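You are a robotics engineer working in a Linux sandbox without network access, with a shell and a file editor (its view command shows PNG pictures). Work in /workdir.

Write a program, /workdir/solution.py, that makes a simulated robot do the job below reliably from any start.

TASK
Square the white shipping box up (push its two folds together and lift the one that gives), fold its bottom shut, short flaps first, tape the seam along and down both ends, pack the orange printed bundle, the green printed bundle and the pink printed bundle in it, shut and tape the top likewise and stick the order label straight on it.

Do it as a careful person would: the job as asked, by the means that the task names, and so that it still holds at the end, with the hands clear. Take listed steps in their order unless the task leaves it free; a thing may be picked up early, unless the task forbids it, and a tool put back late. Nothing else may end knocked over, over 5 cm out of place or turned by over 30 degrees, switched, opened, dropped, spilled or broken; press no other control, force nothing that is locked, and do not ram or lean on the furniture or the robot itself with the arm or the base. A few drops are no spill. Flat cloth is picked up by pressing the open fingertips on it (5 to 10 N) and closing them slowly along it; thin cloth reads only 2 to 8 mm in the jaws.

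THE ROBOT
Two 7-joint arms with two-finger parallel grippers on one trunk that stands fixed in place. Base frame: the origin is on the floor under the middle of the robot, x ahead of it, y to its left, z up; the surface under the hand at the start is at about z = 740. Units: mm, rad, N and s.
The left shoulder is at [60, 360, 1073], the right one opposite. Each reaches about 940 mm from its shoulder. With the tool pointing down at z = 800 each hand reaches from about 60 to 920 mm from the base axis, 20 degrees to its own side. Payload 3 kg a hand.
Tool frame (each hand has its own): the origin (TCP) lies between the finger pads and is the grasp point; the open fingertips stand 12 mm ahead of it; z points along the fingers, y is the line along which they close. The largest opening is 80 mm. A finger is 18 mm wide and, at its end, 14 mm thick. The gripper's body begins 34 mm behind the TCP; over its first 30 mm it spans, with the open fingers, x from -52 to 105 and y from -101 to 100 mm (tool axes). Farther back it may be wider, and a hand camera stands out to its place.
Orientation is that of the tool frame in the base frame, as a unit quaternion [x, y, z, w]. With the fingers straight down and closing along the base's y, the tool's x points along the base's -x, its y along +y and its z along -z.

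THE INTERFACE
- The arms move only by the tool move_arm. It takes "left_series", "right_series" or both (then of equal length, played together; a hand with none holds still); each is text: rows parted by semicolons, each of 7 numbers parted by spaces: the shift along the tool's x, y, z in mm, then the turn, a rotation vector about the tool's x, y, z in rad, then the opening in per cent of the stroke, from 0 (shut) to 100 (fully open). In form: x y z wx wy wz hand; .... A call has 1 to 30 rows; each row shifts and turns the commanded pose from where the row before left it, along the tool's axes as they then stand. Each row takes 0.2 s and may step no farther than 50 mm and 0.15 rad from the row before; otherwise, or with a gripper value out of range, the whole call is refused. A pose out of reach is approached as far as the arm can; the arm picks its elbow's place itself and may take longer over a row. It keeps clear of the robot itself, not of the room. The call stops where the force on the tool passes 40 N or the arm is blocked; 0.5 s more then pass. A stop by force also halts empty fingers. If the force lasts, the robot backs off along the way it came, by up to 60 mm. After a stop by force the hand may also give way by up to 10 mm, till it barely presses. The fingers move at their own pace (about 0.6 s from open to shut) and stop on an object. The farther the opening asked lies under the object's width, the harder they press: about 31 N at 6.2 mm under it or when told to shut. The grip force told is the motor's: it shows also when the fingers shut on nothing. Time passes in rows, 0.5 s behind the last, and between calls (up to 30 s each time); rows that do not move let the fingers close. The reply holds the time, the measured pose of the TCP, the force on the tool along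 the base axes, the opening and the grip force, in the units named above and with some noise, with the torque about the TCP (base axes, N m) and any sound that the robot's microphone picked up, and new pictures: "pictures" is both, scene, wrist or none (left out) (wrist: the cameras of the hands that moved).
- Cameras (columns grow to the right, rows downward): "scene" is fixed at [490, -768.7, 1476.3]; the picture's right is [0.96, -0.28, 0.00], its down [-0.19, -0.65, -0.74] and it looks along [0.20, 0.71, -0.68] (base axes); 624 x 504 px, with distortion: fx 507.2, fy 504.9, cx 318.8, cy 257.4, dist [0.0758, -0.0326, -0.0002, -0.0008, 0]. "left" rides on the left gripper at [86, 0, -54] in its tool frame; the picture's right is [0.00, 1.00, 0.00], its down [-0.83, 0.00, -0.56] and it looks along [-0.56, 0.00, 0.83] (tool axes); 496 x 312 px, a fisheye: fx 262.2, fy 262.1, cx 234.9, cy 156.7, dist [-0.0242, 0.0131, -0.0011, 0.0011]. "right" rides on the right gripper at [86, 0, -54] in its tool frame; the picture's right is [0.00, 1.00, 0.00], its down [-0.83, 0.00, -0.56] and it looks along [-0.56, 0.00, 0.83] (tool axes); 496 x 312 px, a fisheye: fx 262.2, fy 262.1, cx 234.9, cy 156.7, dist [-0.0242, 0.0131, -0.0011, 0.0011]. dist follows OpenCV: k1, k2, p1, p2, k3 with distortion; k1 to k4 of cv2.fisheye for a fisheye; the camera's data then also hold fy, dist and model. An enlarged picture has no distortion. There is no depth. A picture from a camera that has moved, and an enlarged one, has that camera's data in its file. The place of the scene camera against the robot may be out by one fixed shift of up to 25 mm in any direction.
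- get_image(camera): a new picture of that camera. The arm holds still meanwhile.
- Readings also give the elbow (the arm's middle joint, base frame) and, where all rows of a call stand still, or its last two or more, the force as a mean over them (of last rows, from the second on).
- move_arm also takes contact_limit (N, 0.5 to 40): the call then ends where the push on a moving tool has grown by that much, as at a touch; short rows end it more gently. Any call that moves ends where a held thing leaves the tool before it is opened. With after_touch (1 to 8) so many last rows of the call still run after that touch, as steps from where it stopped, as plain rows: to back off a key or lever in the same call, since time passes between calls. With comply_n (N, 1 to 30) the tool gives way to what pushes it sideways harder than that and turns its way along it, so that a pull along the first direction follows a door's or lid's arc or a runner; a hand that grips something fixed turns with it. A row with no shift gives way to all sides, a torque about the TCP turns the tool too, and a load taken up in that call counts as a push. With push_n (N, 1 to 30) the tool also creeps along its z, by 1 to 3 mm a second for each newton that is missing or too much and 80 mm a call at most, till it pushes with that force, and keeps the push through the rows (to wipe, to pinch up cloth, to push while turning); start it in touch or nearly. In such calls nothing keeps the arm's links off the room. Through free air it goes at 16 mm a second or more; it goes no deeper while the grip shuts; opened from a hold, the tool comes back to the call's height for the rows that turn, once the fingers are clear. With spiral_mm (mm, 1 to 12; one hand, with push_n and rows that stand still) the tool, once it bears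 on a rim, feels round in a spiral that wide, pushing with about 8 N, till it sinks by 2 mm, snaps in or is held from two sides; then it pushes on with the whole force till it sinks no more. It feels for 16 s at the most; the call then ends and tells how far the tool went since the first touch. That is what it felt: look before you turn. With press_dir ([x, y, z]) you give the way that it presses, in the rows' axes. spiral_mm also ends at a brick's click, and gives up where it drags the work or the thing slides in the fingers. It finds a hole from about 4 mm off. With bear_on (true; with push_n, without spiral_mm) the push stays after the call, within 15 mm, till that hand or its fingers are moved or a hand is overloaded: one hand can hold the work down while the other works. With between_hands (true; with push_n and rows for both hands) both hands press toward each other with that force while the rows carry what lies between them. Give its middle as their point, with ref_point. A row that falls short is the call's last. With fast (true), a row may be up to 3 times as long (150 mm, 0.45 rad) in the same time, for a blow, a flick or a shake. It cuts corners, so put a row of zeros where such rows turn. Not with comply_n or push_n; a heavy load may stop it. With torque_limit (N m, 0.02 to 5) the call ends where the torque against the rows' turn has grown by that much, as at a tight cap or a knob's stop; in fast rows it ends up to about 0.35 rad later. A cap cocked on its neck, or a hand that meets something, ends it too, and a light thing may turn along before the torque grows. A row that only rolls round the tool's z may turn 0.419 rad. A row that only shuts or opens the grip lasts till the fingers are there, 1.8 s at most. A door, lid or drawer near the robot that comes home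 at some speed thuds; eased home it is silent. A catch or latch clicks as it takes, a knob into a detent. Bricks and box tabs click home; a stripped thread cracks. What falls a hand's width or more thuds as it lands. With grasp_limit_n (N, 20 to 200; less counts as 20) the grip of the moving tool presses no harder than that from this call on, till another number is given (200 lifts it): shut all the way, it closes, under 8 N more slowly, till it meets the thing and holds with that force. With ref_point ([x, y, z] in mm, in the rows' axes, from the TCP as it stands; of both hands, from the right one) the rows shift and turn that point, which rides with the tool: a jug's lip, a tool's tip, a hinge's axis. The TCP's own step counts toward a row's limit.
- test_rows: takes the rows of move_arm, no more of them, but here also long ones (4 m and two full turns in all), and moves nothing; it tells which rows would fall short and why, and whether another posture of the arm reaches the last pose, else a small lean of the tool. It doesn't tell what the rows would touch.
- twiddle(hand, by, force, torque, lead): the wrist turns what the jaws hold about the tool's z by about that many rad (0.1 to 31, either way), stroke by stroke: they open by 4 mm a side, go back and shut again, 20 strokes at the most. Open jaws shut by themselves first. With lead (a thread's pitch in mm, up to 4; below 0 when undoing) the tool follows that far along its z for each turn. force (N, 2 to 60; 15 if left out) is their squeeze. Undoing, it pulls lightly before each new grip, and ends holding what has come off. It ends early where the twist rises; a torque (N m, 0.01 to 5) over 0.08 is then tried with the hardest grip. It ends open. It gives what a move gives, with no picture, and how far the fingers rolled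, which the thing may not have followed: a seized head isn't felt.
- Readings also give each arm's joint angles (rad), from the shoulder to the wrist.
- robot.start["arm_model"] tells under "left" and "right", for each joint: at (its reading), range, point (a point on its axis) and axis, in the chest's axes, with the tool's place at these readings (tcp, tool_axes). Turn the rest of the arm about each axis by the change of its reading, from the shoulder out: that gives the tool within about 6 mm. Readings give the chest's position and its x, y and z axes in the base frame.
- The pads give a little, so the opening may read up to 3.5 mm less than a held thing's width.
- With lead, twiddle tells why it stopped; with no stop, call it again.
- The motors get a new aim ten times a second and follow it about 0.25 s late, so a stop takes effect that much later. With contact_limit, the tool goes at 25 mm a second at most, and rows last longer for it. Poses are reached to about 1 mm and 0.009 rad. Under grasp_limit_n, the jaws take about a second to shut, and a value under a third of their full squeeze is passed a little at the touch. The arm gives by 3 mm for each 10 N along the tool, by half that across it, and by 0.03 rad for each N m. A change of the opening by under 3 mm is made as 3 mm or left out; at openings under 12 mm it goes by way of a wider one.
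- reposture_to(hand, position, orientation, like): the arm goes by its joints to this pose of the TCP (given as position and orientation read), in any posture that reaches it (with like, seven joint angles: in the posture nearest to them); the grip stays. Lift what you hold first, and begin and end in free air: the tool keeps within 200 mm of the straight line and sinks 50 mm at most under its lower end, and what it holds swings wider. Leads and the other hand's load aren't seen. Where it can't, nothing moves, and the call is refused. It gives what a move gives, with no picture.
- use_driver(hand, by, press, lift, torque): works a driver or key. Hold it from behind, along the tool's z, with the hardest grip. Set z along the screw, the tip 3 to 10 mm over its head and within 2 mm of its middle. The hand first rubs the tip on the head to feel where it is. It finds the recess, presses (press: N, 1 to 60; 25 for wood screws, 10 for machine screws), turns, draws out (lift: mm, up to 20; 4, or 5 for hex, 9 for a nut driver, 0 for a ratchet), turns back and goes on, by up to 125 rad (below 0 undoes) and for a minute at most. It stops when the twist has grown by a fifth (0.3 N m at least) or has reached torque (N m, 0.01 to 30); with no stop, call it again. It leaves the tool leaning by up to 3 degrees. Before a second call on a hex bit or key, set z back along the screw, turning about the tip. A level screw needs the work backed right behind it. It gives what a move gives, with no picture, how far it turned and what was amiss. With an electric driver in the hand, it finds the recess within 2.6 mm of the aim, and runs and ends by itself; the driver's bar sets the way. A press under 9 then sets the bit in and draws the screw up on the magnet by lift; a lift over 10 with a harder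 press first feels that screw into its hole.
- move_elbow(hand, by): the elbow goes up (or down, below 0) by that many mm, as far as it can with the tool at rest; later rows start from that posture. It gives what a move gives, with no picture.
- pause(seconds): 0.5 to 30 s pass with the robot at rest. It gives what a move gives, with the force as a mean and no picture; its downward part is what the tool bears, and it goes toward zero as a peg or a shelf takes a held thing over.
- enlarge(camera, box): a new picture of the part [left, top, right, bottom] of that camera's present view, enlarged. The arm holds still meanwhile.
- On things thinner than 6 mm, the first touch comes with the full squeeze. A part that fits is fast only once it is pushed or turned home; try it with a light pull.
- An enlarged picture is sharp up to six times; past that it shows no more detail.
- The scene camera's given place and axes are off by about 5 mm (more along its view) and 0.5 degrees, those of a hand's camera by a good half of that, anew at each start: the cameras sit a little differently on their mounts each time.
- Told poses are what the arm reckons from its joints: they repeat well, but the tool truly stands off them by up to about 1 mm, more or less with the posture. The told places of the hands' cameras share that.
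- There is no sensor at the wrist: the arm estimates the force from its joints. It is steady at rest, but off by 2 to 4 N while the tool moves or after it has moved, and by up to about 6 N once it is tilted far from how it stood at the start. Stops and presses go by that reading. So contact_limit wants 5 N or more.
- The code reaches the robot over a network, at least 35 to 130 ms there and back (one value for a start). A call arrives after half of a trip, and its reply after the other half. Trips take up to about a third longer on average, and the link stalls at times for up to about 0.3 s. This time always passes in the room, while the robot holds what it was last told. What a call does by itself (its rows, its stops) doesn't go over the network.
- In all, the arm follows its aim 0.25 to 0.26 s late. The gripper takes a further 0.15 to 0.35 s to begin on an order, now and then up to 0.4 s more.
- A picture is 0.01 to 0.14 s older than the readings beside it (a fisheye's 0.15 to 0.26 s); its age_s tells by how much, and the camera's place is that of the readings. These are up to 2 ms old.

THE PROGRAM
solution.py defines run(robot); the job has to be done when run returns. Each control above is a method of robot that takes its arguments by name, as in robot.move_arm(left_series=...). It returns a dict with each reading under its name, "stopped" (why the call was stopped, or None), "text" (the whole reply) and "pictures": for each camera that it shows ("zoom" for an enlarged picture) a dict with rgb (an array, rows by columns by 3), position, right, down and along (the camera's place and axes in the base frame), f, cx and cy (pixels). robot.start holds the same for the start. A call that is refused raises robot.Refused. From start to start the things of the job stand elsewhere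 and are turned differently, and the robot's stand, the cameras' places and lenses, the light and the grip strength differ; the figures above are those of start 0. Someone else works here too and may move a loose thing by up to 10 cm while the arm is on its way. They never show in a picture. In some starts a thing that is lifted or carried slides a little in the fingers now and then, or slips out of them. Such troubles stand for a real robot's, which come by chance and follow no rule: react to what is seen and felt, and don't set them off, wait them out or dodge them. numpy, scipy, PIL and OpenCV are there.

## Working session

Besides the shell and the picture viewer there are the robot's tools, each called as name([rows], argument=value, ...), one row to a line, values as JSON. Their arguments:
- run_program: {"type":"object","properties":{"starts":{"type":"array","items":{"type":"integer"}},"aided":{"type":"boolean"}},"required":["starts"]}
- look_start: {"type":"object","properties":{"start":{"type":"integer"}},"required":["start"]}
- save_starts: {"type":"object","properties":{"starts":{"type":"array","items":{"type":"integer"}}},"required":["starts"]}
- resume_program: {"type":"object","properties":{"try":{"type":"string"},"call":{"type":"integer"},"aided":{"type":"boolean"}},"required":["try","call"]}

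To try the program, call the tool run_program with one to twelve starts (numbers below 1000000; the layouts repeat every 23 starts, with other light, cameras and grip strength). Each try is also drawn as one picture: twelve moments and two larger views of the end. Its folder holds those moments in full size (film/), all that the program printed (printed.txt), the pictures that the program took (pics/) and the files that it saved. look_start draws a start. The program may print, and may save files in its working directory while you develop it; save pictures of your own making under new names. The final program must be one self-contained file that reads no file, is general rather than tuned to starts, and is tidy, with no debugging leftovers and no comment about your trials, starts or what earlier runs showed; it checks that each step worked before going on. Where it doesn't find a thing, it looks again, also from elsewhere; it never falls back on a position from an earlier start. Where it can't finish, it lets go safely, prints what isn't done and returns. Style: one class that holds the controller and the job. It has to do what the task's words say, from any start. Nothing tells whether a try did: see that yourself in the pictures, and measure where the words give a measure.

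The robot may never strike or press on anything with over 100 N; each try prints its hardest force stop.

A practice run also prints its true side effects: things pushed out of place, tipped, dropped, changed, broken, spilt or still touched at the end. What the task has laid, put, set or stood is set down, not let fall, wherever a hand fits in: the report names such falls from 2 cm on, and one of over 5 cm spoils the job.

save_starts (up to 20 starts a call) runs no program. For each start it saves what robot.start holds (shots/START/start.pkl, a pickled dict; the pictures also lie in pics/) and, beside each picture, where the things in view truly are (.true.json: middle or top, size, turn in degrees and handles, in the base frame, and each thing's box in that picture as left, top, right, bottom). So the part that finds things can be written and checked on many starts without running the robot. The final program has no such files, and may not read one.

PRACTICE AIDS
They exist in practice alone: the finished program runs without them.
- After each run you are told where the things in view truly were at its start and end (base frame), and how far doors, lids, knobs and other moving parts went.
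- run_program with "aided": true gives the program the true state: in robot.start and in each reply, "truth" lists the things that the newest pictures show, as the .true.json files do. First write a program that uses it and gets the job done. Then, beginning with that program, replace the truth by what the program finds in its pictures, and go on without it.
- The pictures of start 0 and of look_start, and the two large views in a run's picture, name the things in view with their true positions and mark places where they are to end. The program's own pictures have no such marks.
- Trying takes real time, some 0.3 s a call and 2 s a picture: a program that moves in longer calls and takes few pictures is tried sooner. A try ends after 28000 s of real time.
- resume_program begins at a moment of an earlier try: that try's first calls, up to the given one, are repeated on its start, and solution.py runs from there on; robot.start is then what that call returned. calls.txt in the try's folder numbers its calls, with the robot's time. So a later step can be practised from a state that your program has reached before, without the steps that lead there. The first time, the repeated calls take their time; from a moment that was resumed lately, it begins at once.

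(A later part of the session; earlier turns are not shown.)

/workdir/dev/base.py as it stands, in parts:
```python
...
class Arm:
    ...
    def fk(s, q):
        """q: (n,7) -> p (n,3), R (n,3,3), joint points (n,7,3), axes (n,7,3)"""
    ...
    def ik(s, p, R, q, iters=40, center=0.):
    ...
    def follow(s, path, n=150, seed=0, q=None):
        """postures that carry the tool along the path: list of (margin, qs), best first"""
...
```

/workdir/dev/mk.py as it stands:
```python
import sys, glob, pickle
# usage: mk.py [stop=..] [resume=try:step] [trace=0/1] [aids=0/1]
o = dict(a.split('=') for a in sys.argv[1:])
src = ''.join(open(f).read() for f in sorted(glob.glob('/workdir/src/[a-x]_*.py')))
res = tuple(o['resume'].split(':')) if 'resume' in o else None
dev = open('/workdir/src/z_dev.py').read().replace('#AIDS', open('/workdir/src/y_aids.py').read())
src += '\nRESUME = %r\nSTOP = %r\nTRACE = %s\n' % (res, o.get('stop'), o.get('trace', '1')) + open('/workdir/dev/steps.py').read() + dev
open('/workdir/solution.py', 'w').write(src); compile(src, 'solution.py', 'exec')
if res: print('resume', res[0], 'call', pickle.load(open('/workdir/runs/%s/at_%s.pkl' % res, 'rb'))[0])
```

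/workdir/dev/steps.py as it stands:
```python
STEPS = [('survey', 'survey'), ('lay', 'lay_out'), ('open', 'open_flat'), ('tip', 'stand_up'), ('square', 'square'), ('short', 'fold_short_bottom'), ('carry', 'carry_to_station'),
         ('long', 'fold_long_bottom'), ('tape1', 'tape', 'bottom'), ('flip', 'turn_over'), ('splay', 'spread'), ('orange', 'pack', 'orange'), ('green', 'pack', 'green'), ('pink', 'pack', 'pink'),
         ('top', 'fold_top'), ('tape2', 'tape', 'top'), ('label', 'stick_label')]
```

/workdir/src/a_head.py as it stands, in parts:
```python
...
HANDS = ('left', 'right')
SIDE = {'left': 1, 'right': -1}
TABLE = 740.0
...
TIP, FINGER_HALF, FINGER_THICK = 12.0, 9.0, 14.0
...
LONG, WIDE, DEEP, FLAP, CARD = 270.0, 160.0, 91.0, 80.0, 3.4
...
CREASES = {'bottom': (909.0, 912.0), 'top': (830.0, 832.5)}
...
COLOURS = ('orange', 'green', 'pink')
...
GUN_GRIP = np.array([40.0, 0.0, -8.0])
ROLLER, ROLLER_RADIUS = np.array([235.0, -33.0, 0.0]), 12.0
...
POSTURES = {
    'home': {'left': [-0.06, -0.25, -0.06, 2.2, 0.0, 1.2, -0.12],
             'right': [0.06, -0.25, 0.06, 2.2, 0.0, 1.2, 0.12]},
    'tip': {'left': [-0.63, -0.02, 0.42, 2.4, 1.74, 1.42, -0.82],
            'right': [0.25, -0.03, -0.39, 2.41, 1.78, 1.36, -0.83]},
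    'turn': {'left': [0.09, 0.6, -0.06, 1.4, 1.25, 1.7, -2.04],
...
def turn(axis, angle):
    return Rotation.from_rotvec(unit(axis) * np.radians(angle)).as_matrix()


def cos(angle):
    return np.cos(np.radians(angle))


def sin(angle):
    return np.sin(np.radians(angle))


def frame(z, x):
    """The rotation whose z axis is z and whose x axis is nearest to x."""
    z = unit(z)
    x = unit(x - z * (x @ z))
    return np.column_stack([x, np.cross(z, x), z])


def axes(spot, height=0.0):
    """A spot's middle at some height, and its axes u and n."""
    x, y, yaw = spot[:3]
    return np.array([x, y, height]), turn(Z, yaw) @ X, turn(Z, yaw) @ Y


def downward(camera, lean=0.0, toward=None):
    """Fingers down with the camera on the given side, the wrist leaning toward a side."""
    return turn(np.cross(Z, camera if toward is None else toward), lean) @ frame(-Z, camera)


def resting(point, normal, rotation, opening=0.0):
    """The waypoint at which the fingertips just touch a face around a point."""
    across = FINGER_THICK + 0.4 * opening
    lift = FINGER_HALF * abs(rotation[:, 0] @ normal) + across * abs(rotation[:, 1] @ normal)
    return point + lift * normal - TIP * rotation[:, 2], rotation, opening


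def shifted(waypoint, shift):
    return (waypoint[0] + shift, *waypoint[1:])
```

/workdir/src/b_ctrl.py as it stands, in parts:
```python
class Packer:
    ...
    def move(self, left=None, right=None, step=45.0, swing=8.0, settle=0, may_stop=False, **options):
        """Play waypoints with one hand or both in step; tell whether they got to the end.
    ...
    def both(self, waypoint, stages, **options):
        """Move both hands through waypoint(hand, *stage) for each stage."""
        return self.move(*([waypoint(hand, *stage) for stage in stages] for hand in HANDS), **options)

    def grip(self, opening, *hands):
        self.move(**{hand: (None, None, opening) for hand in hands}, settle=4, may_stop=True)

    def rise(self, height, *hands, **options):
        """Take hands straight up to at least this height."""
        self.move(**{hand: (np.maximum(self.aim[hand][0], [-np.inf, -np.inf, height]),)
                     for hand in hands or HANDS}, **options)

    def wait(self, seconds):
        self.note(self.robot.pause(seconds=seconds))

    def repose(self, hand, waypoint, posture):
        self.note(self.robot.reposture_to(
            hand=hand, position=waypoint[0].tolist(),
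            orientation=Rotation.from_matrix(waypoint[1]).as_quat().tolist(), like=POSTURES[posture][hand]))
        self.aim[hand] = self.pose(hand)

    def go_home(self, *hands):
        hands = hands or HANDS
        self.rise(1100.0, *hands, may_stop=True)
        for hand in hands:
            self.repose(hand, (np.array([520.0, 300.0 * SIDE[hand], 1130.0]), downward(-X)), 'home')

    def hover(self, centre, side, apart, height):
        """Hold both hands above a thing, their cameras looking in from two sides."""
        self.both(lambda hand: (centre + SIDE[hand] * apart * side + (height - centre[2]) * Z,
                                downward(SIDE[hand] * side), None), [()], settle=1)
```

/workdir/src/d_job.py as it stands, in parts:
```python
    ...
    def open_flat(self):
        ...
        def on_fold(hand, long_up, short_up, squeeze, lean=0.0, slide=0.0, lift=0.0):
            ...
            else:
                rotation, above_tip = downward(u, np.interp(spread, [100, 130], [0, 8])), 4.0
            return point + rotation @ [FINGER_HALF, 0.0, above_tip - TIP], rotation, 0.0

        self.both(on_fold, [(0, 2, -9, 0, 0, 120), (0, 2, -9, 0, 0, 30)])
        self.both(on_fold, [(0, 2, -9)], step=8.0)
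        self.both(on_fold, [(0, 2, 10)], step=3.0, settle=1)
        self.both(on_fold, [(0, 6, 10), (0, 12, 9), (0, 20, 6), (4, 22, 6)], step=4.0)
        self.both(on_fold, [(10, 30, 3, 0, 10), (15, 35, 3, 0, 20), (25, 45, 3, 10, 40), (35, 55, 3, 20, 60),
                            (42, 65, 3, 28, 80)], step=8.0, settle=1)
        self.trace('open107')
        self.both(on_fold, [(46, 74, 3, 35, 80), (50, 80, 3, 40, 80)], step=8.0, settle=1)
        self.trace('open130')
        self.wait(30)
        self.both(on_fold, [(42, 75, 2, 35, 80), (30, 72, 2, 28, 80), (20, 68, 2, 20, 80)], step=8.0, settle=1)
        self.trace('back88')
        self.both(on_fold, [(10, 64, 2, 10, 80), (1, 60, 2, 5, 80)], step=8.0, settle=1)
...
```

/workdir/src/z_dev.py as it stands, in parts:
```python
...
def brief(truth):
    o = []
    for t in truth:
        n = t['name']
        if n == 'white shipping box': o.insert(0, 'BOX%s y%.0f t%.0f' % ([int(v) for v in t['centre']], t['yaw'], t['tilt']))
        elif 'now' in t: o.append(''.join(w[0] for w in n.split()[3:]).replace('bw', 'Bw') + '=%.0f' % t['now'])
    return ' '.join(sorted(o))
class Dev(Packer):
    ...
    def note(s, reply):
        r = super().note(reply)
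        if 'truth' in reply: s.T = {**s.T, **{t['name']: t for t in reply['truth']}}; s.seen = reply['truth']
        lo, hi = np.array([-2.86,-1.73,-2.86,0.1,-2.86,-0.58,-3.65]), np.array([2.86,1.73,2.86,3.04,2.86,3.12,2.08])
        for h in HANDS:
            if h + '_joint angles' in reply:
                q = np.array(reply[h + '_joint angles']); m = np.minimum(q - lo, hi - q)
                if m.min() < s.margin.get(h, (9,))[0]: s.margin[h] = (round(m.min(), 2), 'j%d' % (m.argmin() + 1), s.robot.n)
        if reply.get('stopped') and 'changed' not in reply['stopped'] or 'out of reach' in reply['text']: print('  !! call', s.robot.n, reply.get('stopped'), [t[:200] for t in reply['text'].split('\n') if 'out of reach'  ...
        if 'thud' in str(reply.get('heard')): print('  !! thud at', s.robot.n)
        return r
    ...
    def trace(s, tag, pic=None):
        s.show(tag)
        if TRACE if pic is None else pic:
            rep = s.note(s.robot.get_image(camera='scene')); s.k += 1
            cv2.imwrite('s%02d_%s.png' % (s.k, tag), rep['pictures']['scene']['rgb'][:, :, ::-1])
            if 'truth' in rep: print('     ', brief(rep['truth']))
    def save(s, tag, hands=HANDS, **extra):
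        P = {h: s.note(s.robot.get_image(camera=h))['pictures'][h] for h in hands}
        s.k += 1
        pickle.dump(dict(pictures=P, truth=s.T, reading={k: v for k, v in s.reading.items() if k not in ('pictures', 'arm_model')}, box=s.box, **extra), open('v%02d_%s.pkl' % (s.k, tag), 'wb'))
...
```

```bash
cd /workdir/src && python3 - <<'EOF'
s=open('d_job.py').read()
a=s.index("        self.both(on_fold, [(10, 30, 3, 0, 10)")
s=s[:a]+'''        self.both(on_fold, [(10, 30, 3), (15, 35, 3), (25, 45, 3, 10, 10), (35, 55, 3, 20, 25), (42, 65, 3, 28, 35),
                            (46, 74, 3, 35, 35), (50, 80, 3, 40, 35)], step=8.0, settle=1)
        self.trace('open130')
        self.wait(30)
        self.both(on_fold, [(42, 75, 2, 35, 35), (30, 72, 2, 28, 35), (20, 68, 2, 20, 35), (10, 62, 2, 12, 35),
                            (1, 56, 2, 8, 35)], step=8.0, settle=1)
        self.trace('down')
        self.move(left=shifted(self.aim['left'], -14 * u), right=on_fold('right', 1, 56, -12, 0, 35), step=4.0)
        self.move(left=shifted(self.aim['left'], 200 * Z - 10 * u),
                  right=shifted(self.aim['right'], 30 * u + 150 * Z), step=20.0)
        self.trace('free')

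    @staticmethod
    def clamp(point, outward, axis, roll, tilt):
        """Open fingertips against a wall; at roll 0 the camera is up and the wrist raised by tilt."""
        rotation = turn(axis, roll) @ frame(-cos(tilt) * outward - sin(tilt) * Z, Z)
        return point - rotation @ [FINGER_HALF * np.clip(tilt / 7.0, -1, 1), 0.0, TIP], rotation, 75.0

    def stand_up(self):
        """Take the lying sleeve between both hands and stand it on its top flaps."""
        self.look_at_sleeve()
        centre, u, n = axes(self.box)
        start = centre + 80.0 / np.tan(np.radians(self.box[3])) * u - 80.0 * cos(self.box[3]) * u
        goal = np.array([self.station[0], centre[1], self.box[2]])
        end = axes(goal)[0] + 32.0 * n

        def on_end(hand, part, apart, lift=0.0):
            height = 129.0 * sin(90 * part) + 112.0 * cos(90 * part) + 12.0 * min(1, 8 * part, 8 * (1 - part))
            middle = start + (end - start) * part + (TABLE + 2.0 + height + lift) * Z
            return self.clamp(middle - SIDE[hand] * apart * u, -SIDE[hand] * u, -u, 90 * (part - 1), 25.0)

        for hand in HANDS:
            self.rise(1100.0, hand)
            self.repose(hand, on_end(hand, 0, 260.0, 270.0), 'tip')
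        self.both(on_end, [(0, 200.0, 60.0), (0, 180.0)], step=30.0)
        self.trace('near')
        self.both(on_end, [(0, 129.0)], step=4.0, settle=1)
        self.trace('squeezed')
        self.both(on_end, [(part, 129.0) for part in np.linspace(0, 1, 17)], settle=1)
        self.trace('up')
        self.both(on_end, [(1, 165.0)], step=4.0)
        self.both(on_end, [(1, 240.0, 150.0)])
        self.box = np.array([*goal, 80.0])
        self.go_home()

    def on_long_flap(self, hand, spot, corner, height, opening):
        """The waypoint for pinching a long flap of the upturned box from above."""
        centre, u, n = axes(spot, height)
        across = sin(corner) * n + cos(corner) * u
        return centre + SIDE[hand] * ((WIDE / 2 + CARD / 2) * across - 90.0 * u), downward(-u), opening

    def take_long_flaps(self):
        spot, corner = self.box[:3], self.box[3]
        self.both(self.on_long_flap, [(spot, corner, 1070.0, 50.0), (spot, corner, 1020.0, 50.0)])
        self.both(self.on_long_flap, [(spot, corner, 974.0, 50.0)], step=12.0)
        self.grip(0.0, *HANDS)
        self.trace('pinched')
        self.both(self.on_long_flap, [(spot, corner, 984.0, 0.0)], step=5.0)

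    def leave_long_flaps(self, spot):
        self.both(self.on_long_flap, [(spot, 90.0, 974.0, 0.0)], step=5.0, settle=1)
        self.grip(60.0, *HANDS)
        self.rise(1070.0, step=25.0)
        self.box = np.array([*spot[:3], 90.0])

    def square(self):
        """Shear the standing box by its long flaps until it stays square by itself."""
        self.look_at_upturned()
        for attempt in range(3):
            spot = self.box[:3]
            self.take_long_flaps()
            self.both(self.on_long_flap, [(spot, corner, 984.0, 0.0) for corner in np.linspace(self.box[3], 132, 8)],
                      step=8.0, settle=1)
            self.trace('sheared')
            self.wait(30)
            self.both(self.on_long_flap, [(spot, corner, 984.0, 0.0) for corner in np.linspace(132, 90, 8)], step=8.0, settle=1)
            self.trace('back')
            self.leave_long_flaps(spot)
            self.look_at_upturned()
            if abs(self.box[3] - 90.0) < 3.0:
                return

    # ------------------------------------------------------------ folding

    def fold_short_bottom(self):
        """Press both short flaps far into the upturned box, so that they stay shut."""
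        centre, u, n = axes(self.box, CREASES['bottom'][0])

        def on_flap(hand, inward, up):
            point = centre - SIDE[hand] * (LONG / 2 - inward + 40.0) * u + up * Z
            return point + TIP * Z, downward(-n), 100.0

        self.both(on_flap, [(-26, 150), (-26, 50)])
        self.both(on_flap, [(8, 45), (20, 25), (22, 0), (19, -20), (15, -36)], step=6.0, settle=1)
        self.trace('fold')
        self.wait(30)
        self.both(on_flap, [(22, 0), (20, 60), (10, 150)], step=12.0)
        self.look_at_upturned()

    def carry_to_station(self):
        self.take_long_flaps()
        start = self.box[:3]
        self.both(self.on_long_flap, [(start + (self.station - start) * part, 90.0, 984.0, 0.0)
                                      for part in np.linspace(0, 1, 15)], step=20.0)
        self.leave_long_flaps(self.station)
        self.look_at_upturned()

    def behind_long_flap(self, hand, end, shut, reach, lean, gap=0.0, along=0.0):
        """Shut fingers on a long flap's outside, reach mm from its crease; shut is 0 upright, 90 closed."""
        centre, u, n = axes(self.box, CREASES[end][1])
        out = SIDE[hand] * n
        rotation = downward(out, lean)
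        crease = centre + (WIDE / 2 + CARD / 2) * out + along * u
        flap, normal = cos(shut) * Z - sin(shut) * out, sin(shut) * Z + cos(shut) * out
        if shut < -lean:
            edge = crease + FLAP * flap + (CARD / 2 + gap) * rotation[:, 0]
            return edge + rotation @ [FINGER_HALF, 0.0, FLAP - reach - TIP], rotation, 0.0
        return resting(crease + reach * flap + (CARD / 2 + gap) * normal, normal, rotation)

    def fold_long_bottom(self):
        def on_flap(hand, *stage):
            return self.behind_long_flap(hand, 'bottom', *stage)

        self.both(on_flap, [(0, 140, 15, 18), (0, 62, 15, 14)], step=30.0)
        self.both(on_flap, [(shut, np.interp(shut, [45, 90], [62, 48]), 15 + shut / 9, -shut / 45)
                            for shut in range(0, 91, 10)], step=6.0, settle=1)
        self.trace('closed')
        self.wait(30)
        self.take_over_flaps('bottom')

    def on_seam(self, end, along, aside, swivel, lean, gap, opening):
        """The left hand's waypoint for holding the shut flaps; swivel 0 has the wrist aside, 90 at the near end."""
        centre, u, n = axes(self.box, CREASES[end][1] + CARD / 2 + gap)
        return resting(centre + along * u + aside * n, Z, downward(turn(Z, swivel) @ n, lean), opening)

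    def take_over_flaps(self, end):
        """Slide the left hand across the seam's near end, so that it holds both flaps and frees the right."""
        self.move(left=[self.on_seam(end, 0, 34, 0, 25, 2, 0), self.on_seam(end, -70, 30, 0, 25, 2, 0)],
                  right=[self.behind_long_flap('right', end, 90, 48, 25, 2, along) for along in (0, 70)], step=8.0)
        self.move(right=self.behind_long_flap('right', end, 90, 48, 25, -4, 75), step=4.0)
        self.trace('apart')
        self.move(left=[self.on_seam(end, -70 - 35 * part, 30 - 6 * part, 90 * part, 25 + 15 * part, 2, 0)
                        for part in np.linspace(0, 1, 7)], swing=6.0)
        self.move(left=[self.on_seam(end, -105, 24 - 0.4 * opening, 90, 40, 2, opening) for opening in range(0, 61, 10)],
                  settle=2)
        self.trace('astride')
        self.move(left=self.on_seam(end, -105, 0, 90, 40, -7, 60), step=3.0)
        self.move(right=shifted(self.aim['right'], 60 * Z), step=15.0)
        self.trace('held')

'''
open('d_job.py','w').write(s)
EOF
cat > y_aids.py <<'EOF'
    def fresh(s, *names):
        for cam in ('left', 'right', 'scene'):
            if all(n in s.T for n in names): break
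            s.note(s.robot.get_image(camera=cam))
        return [s.T.get(n) for n in names]
    def corner(s):
        for n, k in (('left wall', 1), ('right wall', 1), ('back wall', -1)):
            t = s.T.get('white shipping box ' + n)
            if t: return t['now'] if k > 0 else 180 - t['now']
    def survey(s):
        s.go_home(); s.save('survey'); s.note(s.robot.get_image(camera='scene'))
        for c in COLOURS: t = s.T[c + ' printed bundle']; s.things[c] = np.array([*t['centre'][:2], t['yaw']])
        t = s.T['red tape gun']; s.things['gun'] = np.array([*t['handles'][0][:2], t['yaw']])
        t = s.T['order label']; s.things['label'] = np.array([*t['centre'][:2], t['yaw'] + 90])
        s.box = s.true_flat(); s.table_edge = 541. if s.box[0] < 750 else 591.
        s.station = np.array([s.table_edge + 115, s.box[1] - 55, -20.])
    def true_flat(s):
        t, = s.fresh('white shipping box inside'); c, u, n = axes([*t['top'][:2], t['yaw']]); return np.array([*(c + 80 * u + 40 * n)[:2], t['yaw']])
    def look_at_flat(s):
        c, u, n = axes(s.box); s.hover(c, -u, 150., 1030.); s.save('flat'); s.box = s.true_flat(); print('   flat', s.box)
    def place_for_flat(s):
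        return np.array([s.table_edge + 65, s.box[1], -90.])
    def look_at_sleeve(s):
        c, u, n = axes(s.box); s.hover(c, -u, 180., 1100.); s.save('sleeve')
        t, = s.fresh('white shipping box inside'); c, u, n = axes([*t['top'][:2], t['yaw']]); k = s.corner()
        s.box = np.array([*(c + 80 * cos(k) * u + 40 * n)[:2], t['yaw'], k]); print('   sleeve', s.box)
    def look_at_upturned(s):
        c, u, n = axes(s.box); s.hover(c, -u if s.box[2] < -55 else n, 160., 1150.); s.save('upturned')
        t, = s.fresh('white shipping box inside'); c, u, n = axes([*t['top'][:2], t['yaw']]); k = s.corner()
        s.box = np.array([*(c + 80 * cos(k) * u + 80 * (sin(k) - 1) * n)[:2], t['yaw'], k]); print('   upturned', s.box, brief(s.T.values()))
EOF
python3 - <<'EOF'
s=open('/workdir/src/z_dev.py').read()
s=s.replace("        P = {h: s.note(","        s.T = {}\n        P = {h: s.note(").replace("(round(m.min(), 2),","(round(float(m.min()), 2),")
open('/workdir/src/z_dev.py','w').write(s)
EOF
cd /workdir; python3 dev/mk.py stop=tape1
```

```text
(no output)
```

run_program(starts=[0], aided=true)

```text
start 0: the program ran to its end; ended at 165 s after 66 calls; force stops 0; side effects: none; picture: runs/049_start0/film.png
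truly, at the start (base frame, mm): white shipping box middle [703.0, 70.0, 742.0], turned -90.0 degrees; orange printed bundle middle [728.0, 265.0, 754.0], turned 1.0 degrees; white shipping box inside top [663.0, 70.0, 823.0], turned -90.0 degrees; green printed bundle middle [734.0, 340.0, 754.0], turned -1.0 degrees; pink printed bundle middle [692.0, 502.0, 754.0], turned 147.0 degrees; order label middle [773.0, -465.0, 815.0], turned -90.0 degrees; white shipping box right bottom flap middle [621.0, -145.0, 745.0], turned to -0.0 degrees (shut 90.0, open 0.0); white shipping box right wall middle [703.0, -145.0, 745.0], turned to 2.0 degrees (shut 90.0, open 0.0); red tape gun middle [742.0, -326.0, 769.0], turned 2.0 degrees; white shipping box back bottom flap middle [617.0, -90.0, 751.0], turned to 0.0 degrees (shut 90.0, open 0.0); white shipping box back wall middle [703.0, -90.0, 751.0], turned to 178.0 degrees (shut 90.0, open 0.0); white shipping box right top flap middle [785.0, -145.0, 745.0], turned to -0.0 degrees (shut 90.0, open 0.0); white shipping box back top flap middle [789.0, -90.0, 751.0], turned to 0.0 degrees (shut 90.0, open 0.0); white shipping box left bottom flap middle [621.0, 125.0, 748.0], turned to 0.0 degrees (shut 90.0, open 0.0); label feeder middle [799.0, -465.0, 777.0], turned -90.0 degrees; white shipping box left wall middle [703.0, 125.0, 748.0], turned to 2.0 degrees (shut 90.0, open 0.0)
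truly, at the end (base frame, mm): white shipping box middle [578.0, -8.0, 866.0], turned -91.0 degrees; orange printed bundle middle [733.0, 258.0, 754.0], turned 2.0 degrees; white shipping box inside top [660.0, -9.0, 906.0], turned -91.0 degrees; green printed bundle middle [734.0, 340.0, 754.0], turned -1.0 degrees; pink printed bundle middle [692.0, 502.0, 754.0], turned 147.0 degrees; order label middle [773.0, -465.0, 815.0], turned -90.0 degrees; white shipping box left bottom flap middle [662.0, 128.0, 949.0], turned to 0.0 degrees (shut 90.0, open 0.0); white shipping box right bottom flap middle [658.0, -145.0, 949.0], turned to -0.0 degrees (shut 90.0, open 0.0); white shipping box front bottom flap middle [578.0, -8.0, 953.0], turned to 0.2 degrees (shut 90.0, open 0.0); white shipping box back bottom flap middle [742.0, -9.0, 953.0], turned to 0.1 degrees (shut 90.0, open 0.0); white shipping box left wall middle [662.0, 128.0, 866.0], turned to 90.1 degrees (shut 90.0, open 0.0); white shipping box right wall middle [658.0, -145.0, 866.0], turned to 90.1 degrees (shut 90.0, open 0.0); white shipping box back wall middle [742.0, -9.0, 866.0], turned to 89.9 degrees (shut 90.0, open 0.0); white shipping box left top flap middle [662.0, 128.0, 784.0], turned to 0.0 degrees (shut 90.0, open 0.0); white shipping box right top flap middle [658.0, -145.0, 784.0], turned to -0.0 degrees (shut 90.0, open 0.0); white shipping box front top flap middle [579.0, -8.0, 780.0], turned to 0.9 degrees (shut 90.0, open 0.0)
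truly, parts that move: white shipping box right bottom flap turns from 90 (shut) to 0 (open) degrees: -0 at the start, -0 to -0 on the way, -0 at the end; white shipping box right wall turns from 90 (shut) to 0 (open) degrees: 2 at the start, 2 to 132.9 on the way, 90.1 at the end; white shipping box back bottom flap turns from 90 (shut) to 0 (open) degrees: 0 at the start, -0.3 to 0.2 on the way, 0.1 at the end; white shipping box back wall turns from 90 (shut) to 0 (open) degrees: 178 at the start, 47.1 to 178 on the way, 89.9 at the end; white shipping box right top flap turns from 90 (shut) to 0 (open) degrees: -0 at the start, -0 to -0 on the way, -0 at the end; white shipping box back top flap turns from 90 (shut) to 0 (open) degrees: 0 at the start, 0 to 0.2 on the way, 0.2 at the end; white shipping box left bottom flap turns from 90 (shut) to 0 (open) degrees: 0 at the start, 0 to 0 on the way, 0 at the end; white shipping box left wall turns from 90 (shut) to 0 (open) degrees: 2 at the start, 2 to 132.9 on the way, 90.1 at the end
pen130 #22 t=35 L[606 87 961] f[-1.9 2.9 -3.3] w0 R[ 606 -139 907] f[ 0.9 -1.1 -2. ] w0
      BOX[607, -9, 849] y-91 t53 Bw=49 bbf=0 btf=0 ftf=0 lbf=0 ltf=0 lw=131 rbf=0 rtf=-0 rw=131
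down #26 t=73 L[606 181 757] f[-0.4 1.1 -0.1] w0 R[ 607 -198 884] f[1.5 0.1 0.6] w0
      BOX[609, 29, 742] y-91 t0 Bw=116 btf=0 fbf=0 ftf=0 lbf=0 ltf=0 lw=64 rbf=-0 rtf=-0 rw=64
free #29 t=77 L[606 205 956] f[-0.5 -0.4 -1.5] w0 R[ 607 -241 1038] f[-0.2 0. -0.5] w0
      BOX[609, 29, 742] y-91 t0 Bw=116 bbf=0 btf=0 fbf=0 lbf=0 ltf=0 lw=64 rbf=-0 rtf=-0 rw=64
== tip call 30 {'left': (0.89, 'j4', 29), 'right': (0.87, 'j4', 17)}
   sleeve [609.4  -7.4 -91.   63.5]
near #38 t=90 L[617 180 865] f[-5.8 2.9 27.2] w60 R[ 609 -207 853] f[-2.8 -2.6 -3.1] w60
      Bw=116 bbf=0 btf=0 fbf=0 ftf=0 lbf=0 ltf=0 lw=64 rbf=-0 rtf=-0 rw=64
squeezed #40 t=93 L[616 143 855] f[-4.1 25.8 4.2] w59 R[ 611 -164 855] f[ -4.5 -18.3 2.9] w60
      Bw=90 bbf=0 btf=0 fbf=0 ftf=0 lbf=0 ltf=0 lw=90 rbf=-0 rtf=-0 rw=90
up #42 t=98 L[691 145 866] f[-2.8 18.6 -4. ] w60 R[ 688 -162 866] f[ -2.1 -17.1 -3.3] w60
      BOX[575, -7, 868] y-91 t90 Bw=90 bbf=0 btf=0 lbf=0 ltf=0 lw=90 rbf=-0 rtf=-0 rw=90
== square call 48 {'left': (0.72, 'j4', 35), 'right': (0.68, 'j4', 37)}
   upturned [659.   -8.3 -91.   89.1] BOX[577, -6, 866] y-91 t90 Bw=91 bbf=0 fbf=0 ftf=1 lbf=0 ltf=0 lw=89 rbf=-0 rtf=-0 rw=89
pinched #54 t=120 L[743 81 973] f[-0.3 0.3 1.4] w3 R[577 -96 974] f[ 1.6 -0.6 1.1] w3
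      BOX[578, -6, 866] y-91 t90 Bw=91 bbf=0 btf=0 fbf=0 lbf=0 ltf=0 lw=89 rbf=-0 rtf=-0 rw=89
sheared #57 t=124 L[723 136 983] f[-0.3 -1.3 -1.1] w3 R[ 597 -152 984] f[ 0.5 2.3 -0.7] w3
      BOX[599, -62, 876] y-91 t90 Bw=47 bbf=-0 btf=0 fbf=-0 lbf=0 ltf=0 lw=133 rbf=-0 rtf=-0 rw=133
back #60 t=159 L[742 82 982] f[ 0.5 2. -0.9] w3 R[577 -97 983] f[-0.7 -0.9 -0.3] w3
      BOX[578, -8, 876] y-91 t90 Bw=90 bbf=-0 btf=0 fbf=0 lbf=0 ltf=0 lw=90 rbf=-0 rtf=-0 rw=90
  !! call 65 None ['right hand out of reach, approached as far as the arm can: row 2 (row 2: joint 2, 7 at its end (1 is at the shoulder); short by 4.0 mm and 0.087 rad)']
FAILED a pose is out of reach [('square', 323), ('look_at_upturned', 475), ('hover', 201), ('both', 174), ('move', 161)]
failed #65 t=165 L[ 736 88 1075] f[-0.3 -0.3 -1.1] w48 R[ 580 -103 1074] f[-0.1 -0.1 -0.6] w48
      BOX[578, -8, 866] y-91 t90 Bw=90 bbf=0 fbf=0 ftf=1 lbf=0 ltf=0 lw=90 rbf=-0 rtf=-0 rw=90
[[0.262, 0.614, 0.18, 1.182, -0.108, 1.356, -1.15], [-0.531, 1.726, 2.145, 1.82, -1.583, 2.161, -3.646]]
```

```bash
cd /workdir; cat > dev/k2.py <<'EOF'
import sys; sys.path.insert(0,'dev')
import base as B, pickle, numpy as np
exec(open('src/a_head.py').read())
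np.set_printoptions(precision=2, suppress=True, linewidth=200)
st=pickle.load(open('shots/0/start.pkl','rb')); A={h:B.Arm(st,h) for h in HANDS}
def clamp(point, outward, axis, roll, tilt):
    rotation = turn(axis, roll) @ frame(-cos(tilt) * outward - sin(tilt) * Z, Z)
    return point - rotation @ [FINGER_HALF * np.clip(tilt / 7.0, -1, 1), 0.0, TIP], rotation, 75.0
def best(h,path,like=None,n=60):
    r=A[h].follow(path,n=n,q=None if like is None else np.array(like)+np.random.default_rng(0).normal(0,.3,(20,7)))
    if not r: return 'none'
    return ' | '.join('m%.2f %s ez%.0f'%(m,Q[0],A[h].fk(Q)[2][:,3,2].min()) for m,Q in r[:1 if like else 3])
if __name__=='__main__':
    S=np.array([60,360,1073.])
    for z in (771,830,900,980,1060,1150):
        o=[]
        for lean in (0,10,20):
            for d in range(900,650,-5):
                p=np.array([60+d,360,z]); R=downward(X,-lean)
                q,e=A['left'].ik(p,R,np.array([[0,1,0,.8,0,1.2,-3.1]]),60,.1)
                if e[0]<1: o.append((lean,d,round(np.linalg.norm(p-210*R[:,2]-S)),round(q[0,3],2))); break
        print(z,o)
    for x0,y,x1 in ((590,-10,650),(655,-60,705),(606,50,655),(590,-150,650)):
        c,u,n=axes([x0,y,-90]); end=np.array([x1+32,y,0])
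        for h in HANDS:
            def P(part,apart,lift=0):
                height = 129.0 * sin(90 * part) + 112.0 * cos(90 * part)
                return clamp(c+(end-c)*part+(742+height+lift)*Z-SIDE[h]*apart*u,-SIDE[h]*u,-u,90*part-60,25)
            print('tip',x0,y,h,best(h,[P(0,240,270),P(0,200,130),P(0,180)]+[P(s,129) for s in np.linspace(0,1,7)]+[P(1,200,150)],POSTURES['tip'][h]))
    for t0,t1 in ((-15,30),(-25,40)):
      for sp in ((650,-100,-20),(705,-110,-20),(705,-30,-20),(650,40,-20),(650,-190,-20)):
        c,u,n=axes(sp)
        for h in HANDS:
            def P(z,half,s): return clamp(c+z*Z+SIDE[h]*half*n,SIDE[h]*n,n,-180*(1-s),t0+(t1-t0)*s)
            print('flip',t0,sp,h,best(h,[P(1130,230,0),P(970,150,0),P(845,95,0)]+[P(925,77,s) for s in np.linspace(0,1,13)]+[P(808,77,1),P(950,150,1)],POSTURES['turn'][h]))
EOF
python3 dev/k2.py
```

```text
771 [(0, 800, 805, np.float64(0.57)), (10, 830, 799, np.float64(0.64)), (20, 860, 795, np.float64(0.47))]
830 [(0, 805, 806, np.float64(0.59)), (10, 840, 804, np.float64(0.49)), (20, 865, 794, np.float64(0.66))]
900 [(0, 805, 806, np.float64(0.6)), (10, 840, 804, np.float64(0.61)), (20, 870, 799, np.float64(0.64))]
980 [(0, 795, 804, np.float64(0.66)), (10, 835, 807, np.float64(0.55)), (20, 870, 805, np.float64(0.47))]
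1060 [(0, 780, 804, np.float64(0.55)), (10, 820, 807, np.float64(0.52)), (20, 855, 805, np.float64(0.6))]
1150 [(0, 750, 803, np.float64(0.47)), (10, 790, 805, np.float64(0.58)), (20, 830, 806, np.float64(0.57))]
tip 590 -10 left m0.60 [-0.18 -0.11  0.09  2.36  1.59  1.22 -0.17] ez1234
tip 590 -10 right m0.65 [ 0.17 -0.11 -0.3   2.35  1.54  1.22 -0.17] ez1232
tip 655 -60 left m0.48 [-0.13  0.07  0.17  2.15  1.64  1.1  -0.14] ez1180
tip 655 -60 right m0.61 [ 0.6   0.15 -0.86  2.11  1.56  1.42 -0.14] ez1170
tip 606 50 left m0.63 [-0.26 -0.04  0.03  2.28  1.5   1.32 -0.16] ez1231
tip 606 50 right m0.64 [ 0.73 -0.09 -0.7   2.31  1.62  1.08 -0.17] ez1213
tip 590 -150 left m0.51 [-0.02 -0.08  0.27  2.32  1.83  0.96 -0.19] ez1211
tip 590 -150 right m0.75 [ 0.33  0.02 -0.8   2.21  1.37  1.51 -0.18] ez1208
flip -15 (650, -100, -20) left m0.67 [ 0.06  0.73 -0.04  1.16  1.24  1.79 -1.97] ez1156
flip -15 (650, -100, -20) right m0.68 [-0.22 -0.13 -0.09  2.36  1.38  1.37 -2.2 ] ez1289
flip -15 (705, -110, -20) left none
flip -15 (705, -110, -20) right m0.85 [-0.21  0.03 -0.09  2.18  1.39  1.38 -2.18] ez1265
flip -15 (705, -30, -20) left none
flip -15 (705, -30, -20) right m0.72 [-0.13 -0.02  0.02  2.24  1.49  1.23 -2.17] ez1251
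flip -15 (650, 40, -20) left m0.73 [-0.18  0.78  0.01  1.06  1.14  1.97 -2.  ] ez1176
flip -15 (650, 40, -20) right m0.53 [-0.07 -0.19  0.11  2.42  1.61  1.12 -2.19] ez1249
flip -15 (650, -190, -20) left m0.56 [ 0.21  0.77 -0.08  1.1   1.31  1.69 -1.92] ez1122
flip -15 (650, -190, -20) right m0.70 [-0.3  -0.03 -0.21  2.23  1.26  1.54 -2.22] ez1293
flip -25 (650, -100, -20) left m0.72 [ 0.14  0.7  -0.14  1.14  1.15  1.75 -1.95] ez1171
flip -25 (650, -100, -20) right m0.69 [ 0.03 -0.19 -0.27  2.34  1.21  1.22 -2.08] ez1302
flip -25 (705, -110, -20) left none
flip -25 (705, -110, -20) right m0.80 [-0.22 -0.02 -0.04  2.16  1.24  1.27 -2.07] ez1274
flip -25 (705, -30, -20) left none
flip -25 (705, -30, -20) right m0.67 [-0.16 -0.06  0.08  2.21  1.33  1.12 -2.04] ez1256
flip -25 (650, 40, -20) left m0.79 [-0.09  0.73 -0.11  1.06  1.06  1.93 -2.02] ez1192
flip -25 (650, 40, -20) right m0.44 [-0.02 -0.22  0.11  2.39  1.43  1.   -2.03] ez1238
flip -25 (650, -190, -20) left m0.60 [ 0.29  0.75 -0.17  1.07  1.22  1.66 -1.88] ez1134
flip -25 (650, -190, -20) right m0.68 [-0.3  -0.08 -0.17  2.22  1.13  1.42 -2.13] ez1305
```

```bash
cd /workdir; cat > dev/k3.py <<'EOF'
import sys; sys.path.insert(0,'dev')
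from k2 import *
def gun(sp,top,a,w,lean):
    c,u,n=axes(sp,top); G=turn(np.cross(Z,-u),lean)@frame(-n,-Z); R=G@downward(-X)
    return c+a*u+w*Z-G@(ROLLER-GUN_GRIP),R
for cx,cy in ((650,-110),(695,-110),(695,-40),(650,40),(650,-190)):
  for yaw in (-10,-20):
    sp=(cx,cy,yaw); c,u,n=axes(sp); o=[]
    h='left'
    def P(z,half,s,dx=0): return clamp(c+z*Z+SIDE[h]*half*n+dx*X,SIDE[h]*n,n,-180*(1-s),-22+58*s)
    for h in HANDS: o.append(best(h,[P(1130,200,0,-70),P(1050,170,0,-45),P(970,140,0,-20),P(850,95,0)]+[P(925,77,s) for s in np.linspace(0,1,13)]+[P(803,77,1),P(950,130,1)],POSTURES['turn'][h])[:5])
    for top in (913.7,835):
        path=[gun(sp,top,*q) for q in [(170,40,0),(160,-58,0),(145,0,0),(60,10,0),(0,10,0),(-40,10,10),(-80,10,25),(-120,10,40),(-145,10,55),(-150,-58,55),(-155,-60,40),(-190,-60,40),(-190,40,20)]]
        o.append(best('right',path,[0.2,0.24,-0.26,2.03,1.96,1.2,0.84])[:5])
    print(sp,o)
for bar,yaw in (((737,-465),0),((676,-583),-10),((658,-569),23),((841,-529),-20),((861,-425),-2),((850,-431),-22),((734,-627),20),((720,-418),9)):
  for sg in (1,-1):
    c,u,n=axes([*bar,yaw],815)
    def Rp(th): return frame(cos(th)*u-sin(th)*Z,sg*n)
    P=c-18*Rp(32)[:,2]
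    print(bar,yaw,sg,best('right',[(P-80*Rp(32)[:,2]+200*Z,Rp(32)),(P-80*Rp(32)[:,2]+20*Z,Rp(32)),(P,Rp(32)),(P+120*Z,Rp(32))]))
for sp in ((650,-110,-20),(695,-40,-20),(650,40,-20),(650,-190,-20)):
  for sg in (1,-1):
    c,u,n=axes(sp,835); c=c-40*n
    def Rp(th): return frame(cos(th)*u-sin(th)*Z,sg*n)
    print('place',sp,sg,best('right',[(c-7*u+130*Z,Rp(45)),(c-7*u+87*Z,Rp(45)),(c-40*u+31*Z,Rp(64))]))
EOF
python3 dev/k3.py
```

```text
(650, -110, -10) ['m0.84', 'm0.72', 'm0.15', 'm0.18']
(650, -110, -20) ['m0.71', 'm0.50', 'm0.22', 'm0.23']
(695, -110, -10) ['m0.72', 'm0.86', 'm0.27', 'm0.30']
(695, -110, -20) ['m0.50', 'm0.63', 'm0.33', 'm0.35']
(695, -40, -10) ['m0.78', 'm0.81', 'none', 'none']
(695, -40, -20) ['m0.58', 'm0.59', 'm0.29', 'm0.30']
(650, 40, -10) ['m0.94', 'm0.65', 'm0.37', 'm0.39']
(650, 40, -20) ['m0.79', 'm0.47', 'm0.07', 'm0.09']
(650, -190, -10) ['m0.74', 'm0.81', 'm0.07', 'm0.11']
(650, -190, -20) ['m0.61', 'm0.60', 'm0.09', 'm0.11']
(737, -465) 0 1 m0.17 [ 1.4   0.29 -1.55  2.25  2.11  0.32 -0.39] ez1214 | m0.16 [-1.74 -0.29  1.6   2.24  2.11  0.31 -0.39] ez1206 | m0.06 [-0.24  0.03  0.15  2.16  2.28  0.1  -0.77] ez1278
(737, -465) 0 -1 m0.12 [ 1.38  1.   -1.69  2.35  2.17  0.86 -3.08] ez1129 | m0.12 [-1.76 -0.99  1.45  2.35  2.17  0.86 -3.09] ez1127 | m0.12 [ 1.38 -1.13 -1.53  2.29 -2.1   0.54 -0.48] ez1074
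(676, -583) -10 1 m0.15 [ 1.46  0.36 -1.81  2.36  2.1   0.4  -0.36] ez1239 | m0.15 [-2.19  0.13  1.9   2.22  2.46  0.05 -1.05] ez1229 | m0.15 [ 0.45 -0.07 -0.74  2.25  2.32  0.1  -0.85] ez1274
(676, -583) -10 -1 m0.11 [ 1.3   0.84 -1.75  2.43  2.13  0.78 -3.2 ] ez1149 | m0.10 [-1.87 -1.    1.38  2.44  2.16  0.9  -3.12] ez1134 | m0.08 [ 1.09 -1.09 -1.5   2.38 -2.09  0.49 -0.46] ez1075
(658, -569) 23 1 m0.73 [-0.77 -0.04  0.18  2.31  1.43  0.8  -0.46] ez1293 | m0.71 [ 1.43  0.09 -2.04  2.31  1.47  0.87 -0.47] ez1230 | m0.53 [-2.2   0.46  1.74  2.35  1.    0.41 -0.28] ez1172
(658, -569) 23 -1 m0.44 [ 1.02 -1.07 -1.56  2.41 -0.58  0.26 -2.28] ez1122 | m0.43 [-2.11  1.14  1.58  2.39 -0.74  0.3  -2.16] ez1115 | m0.02 [ 0.82  1.22 -1.8   2.35  2.11  1.84 -3.43] ez1101
(841, -529) -20 1 m0.34 [-1.05  0.47  0.88  1.87 -1.94  0.3  -3.01] ez1162 | m0.33 [ 1.95 -0.57 -2.07  1.89 -1.97  0.4  -3.08] ez1145 | m0.31 [-2.18 -0.84  1.9   1.86  1.93  0.26  0.41] ez1081
(841, -529) -20 -1 m0.34 [-1.1   0.5   0.93  1.87 -1.95  0.33  0.11] ez1158 | m0.32 [ 1.91 -0.61 -2.02  1.89 -1.98  0.44  0.04] ez1140 | m0.27 [ 1.02  1.01 -1.37  1.89  1.97  0.41 -2.63] ez1070
(861, -425) -2 1 m0.30 [ 0.94  0.64 -1.09  1.86  1.99  0.33  0.04] ez1131 | m0.29 [-2.12 -0.74  1.93  1.88  2.01  0.42  0.11] ez1114 | m0.26 [ 2.05 -0.64 -2.11  1.83 -1.96  0.19 -3.26] ez1116
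(861, -425) -2 -1 m0.30 [ 1.85 -1.   -1.75  1.89 -2.04  0.51 -0.37] ez1083 | m0.30 [-1.31  1.05  1.43  1.9  -2.06  0.55 -0.4 ] ez1081 | m0.28 [ 1.12  0.99 -1.42  1.91  2.09  0.62 -2.88] ez1091
(850, -431) -22 1 m0.54 [ 0.19  0.32 -0.34  1.87 -1.66  0.16 -2.83] ez1199 | m0.47 [-0.88  0.43  0.89  1.91 -1.85  0.49 -2.94] ez1179 | m0.40 [ 2.05 -0.6  -1.96  1.93 -1.94  0.65 -3.01] ez1154
(850, -431) -22 -1 m0.56 [-0.16  0.3   0.06  1.88 -1.72  0.25  0.29] ez1205 | m0.43 [-1.03  0.54  1.1   1.92 -1.91  0.59  0.15] ez1167 | m0.40 [ 2.06 -0.6  -1.96  1.93 -1.94  0.65  0.13] ez1153
(734, -627) 20 1 m0.87 [-1.13  0.23  0.6   2.02  1.29  0.66 -0.35] ez1228 | m0.66 [ 1.59 -0.37 -2.06  2.04  1.1   0.51 -0.27] ez1185 | m0.65 [ 0.59  0.68 -1.42  2.02  1.83  1.3  -0.35] ez1191
(734, -627) 20 -1 m0.44 [ 1.31 -0.81 -1.71  2.13  0.19  0.24 -2.82] ez1122 | m0.31 [-1.86  1.11  1.47  2.1  -0.63  0.31 -2.23] ez1081 | m0.08 [-2.52 -1.11  1.51  2.05  2.12  1.64 -3.37] ez1097
(720, -418) 9 1 m0.25 [ 0.77 -0.06 -0.82  2.27  2.09  0.17 -0.67] ez1264 | m0.23 [ 1.76  0.21 -1.86  2.32  2.02  0.37 -0.45] ez1233 | m0.19 [-1.65 -0.87  1.39  2.41  2.11  0.9  -0.09] ez1192
(720, -418) 9 -1 m0.15 [ 1.37 -1.16 -1.53  2.34 -2.02  0.46 -0.63] ez1057 | m0.14 [ 1.46  1.02 -1.76  2.42  2.16  1.02 -3.16] ez1138 | m0.14 [-1.68 -1.01  1.39  2.42  2.15  1.01 -3.16] ez1137
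place (650, -110, -20) 1 m0.77 [-0.83  0.8   1.42  2.22 -1.84  1.16 -2.79] ez1235 | m0.65 [ 0.18  0.21  0.23  2.2  -1.43  0.55 -2.75] ez1336 | m0.52 [ 2.28 -1.02 -1.63  2.23 -1.95  1.35 -2.84] ez1190
place (650, -110, -20) -1 m0.84 [-0.25  0.26  0.69  2.2  -1.51  0.65  0.4 ] ez1325 | m0.80 [ 0.7   0.21 -0.32  2.21 -1.34  0.46  0.36] ez1338 | m0.71 [-1.35 -1.01  1.84  2.25  1.07  0.26 -1.36] ez1211
place (695, -40, -20) 1 m0.73 [-0.5   0.82  1.23  1.95 -1.77  1.17 -2.83] ez1218 | m0.54 [ 0.44  0.38  0.06  1.96 -1.26  0.61 -2.86] ez1305 | m0.27 [ 2.56 -1.07 -1.73  1.96 -1.95  1.39 -2.88] ez1161
place (695, -40, -20) -1 m1.03 [ 0.68  0.38 -0.2   1.97 -1.17  0.54  0.25] ez1307 | m0.91 [-0.35  0.62  1.    1.94 -1.62  0.98  0.34] ez1255 | m0.74 [ 1.56  0.8  -1.13  2.07  0.13  0.23 -0.6 ] ez1247
place (650, 40, -20) 1 m0.78 [ 0.07  0.5   0.69  1.9  -1.41  0.94 -2.75] ez1279 | m0.50 [ 1.    0.42 -0.38  1.94 -1.    0.61 -2.89] ez1303 | m0.22 [-1.7  -0.56  2.27  1.98 -0.63  0.45 -3.09] ez1291
place (650, 40, -20) -1 m1.12 [ 0.54  0.4   0.14  1.92 -1.21  0.75  0.34] ez1300 | m0.93 [ 1.48  0.59 -0.92  1.99 -0.56  0.43  0.01] ez1286 | m0.75 [-0.28  0.79  1.18  1.9  -1.69  1.25  0.4 ] ez1221
place (650, -190, -20) 1 m0.71 [-0.94  0.4   1.26  2.3  -1.73  0.72 -2.77] ez1303 | m0.67 [ 2.06 -0.72 -1.68  2.31 -1.86  1.   -2.83] ez1257 | m0.66 [ 1.74  1.05 -1.34  2.29  1.47  0.3   1.35] ez1203
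place (650, -190, -20) -1 m0.75 [-0.24  0.16  0.49  2.29 -1.59  0.46  0.41] ez1343 | m0.71 [ 2.04 -0.89 -1.62  2.33 -1.94  1.14  0.26] ez1226 | m0.71 [-1.1   0.91  1.53  2.33 -1.95  1.17  0.26] ez1223
```

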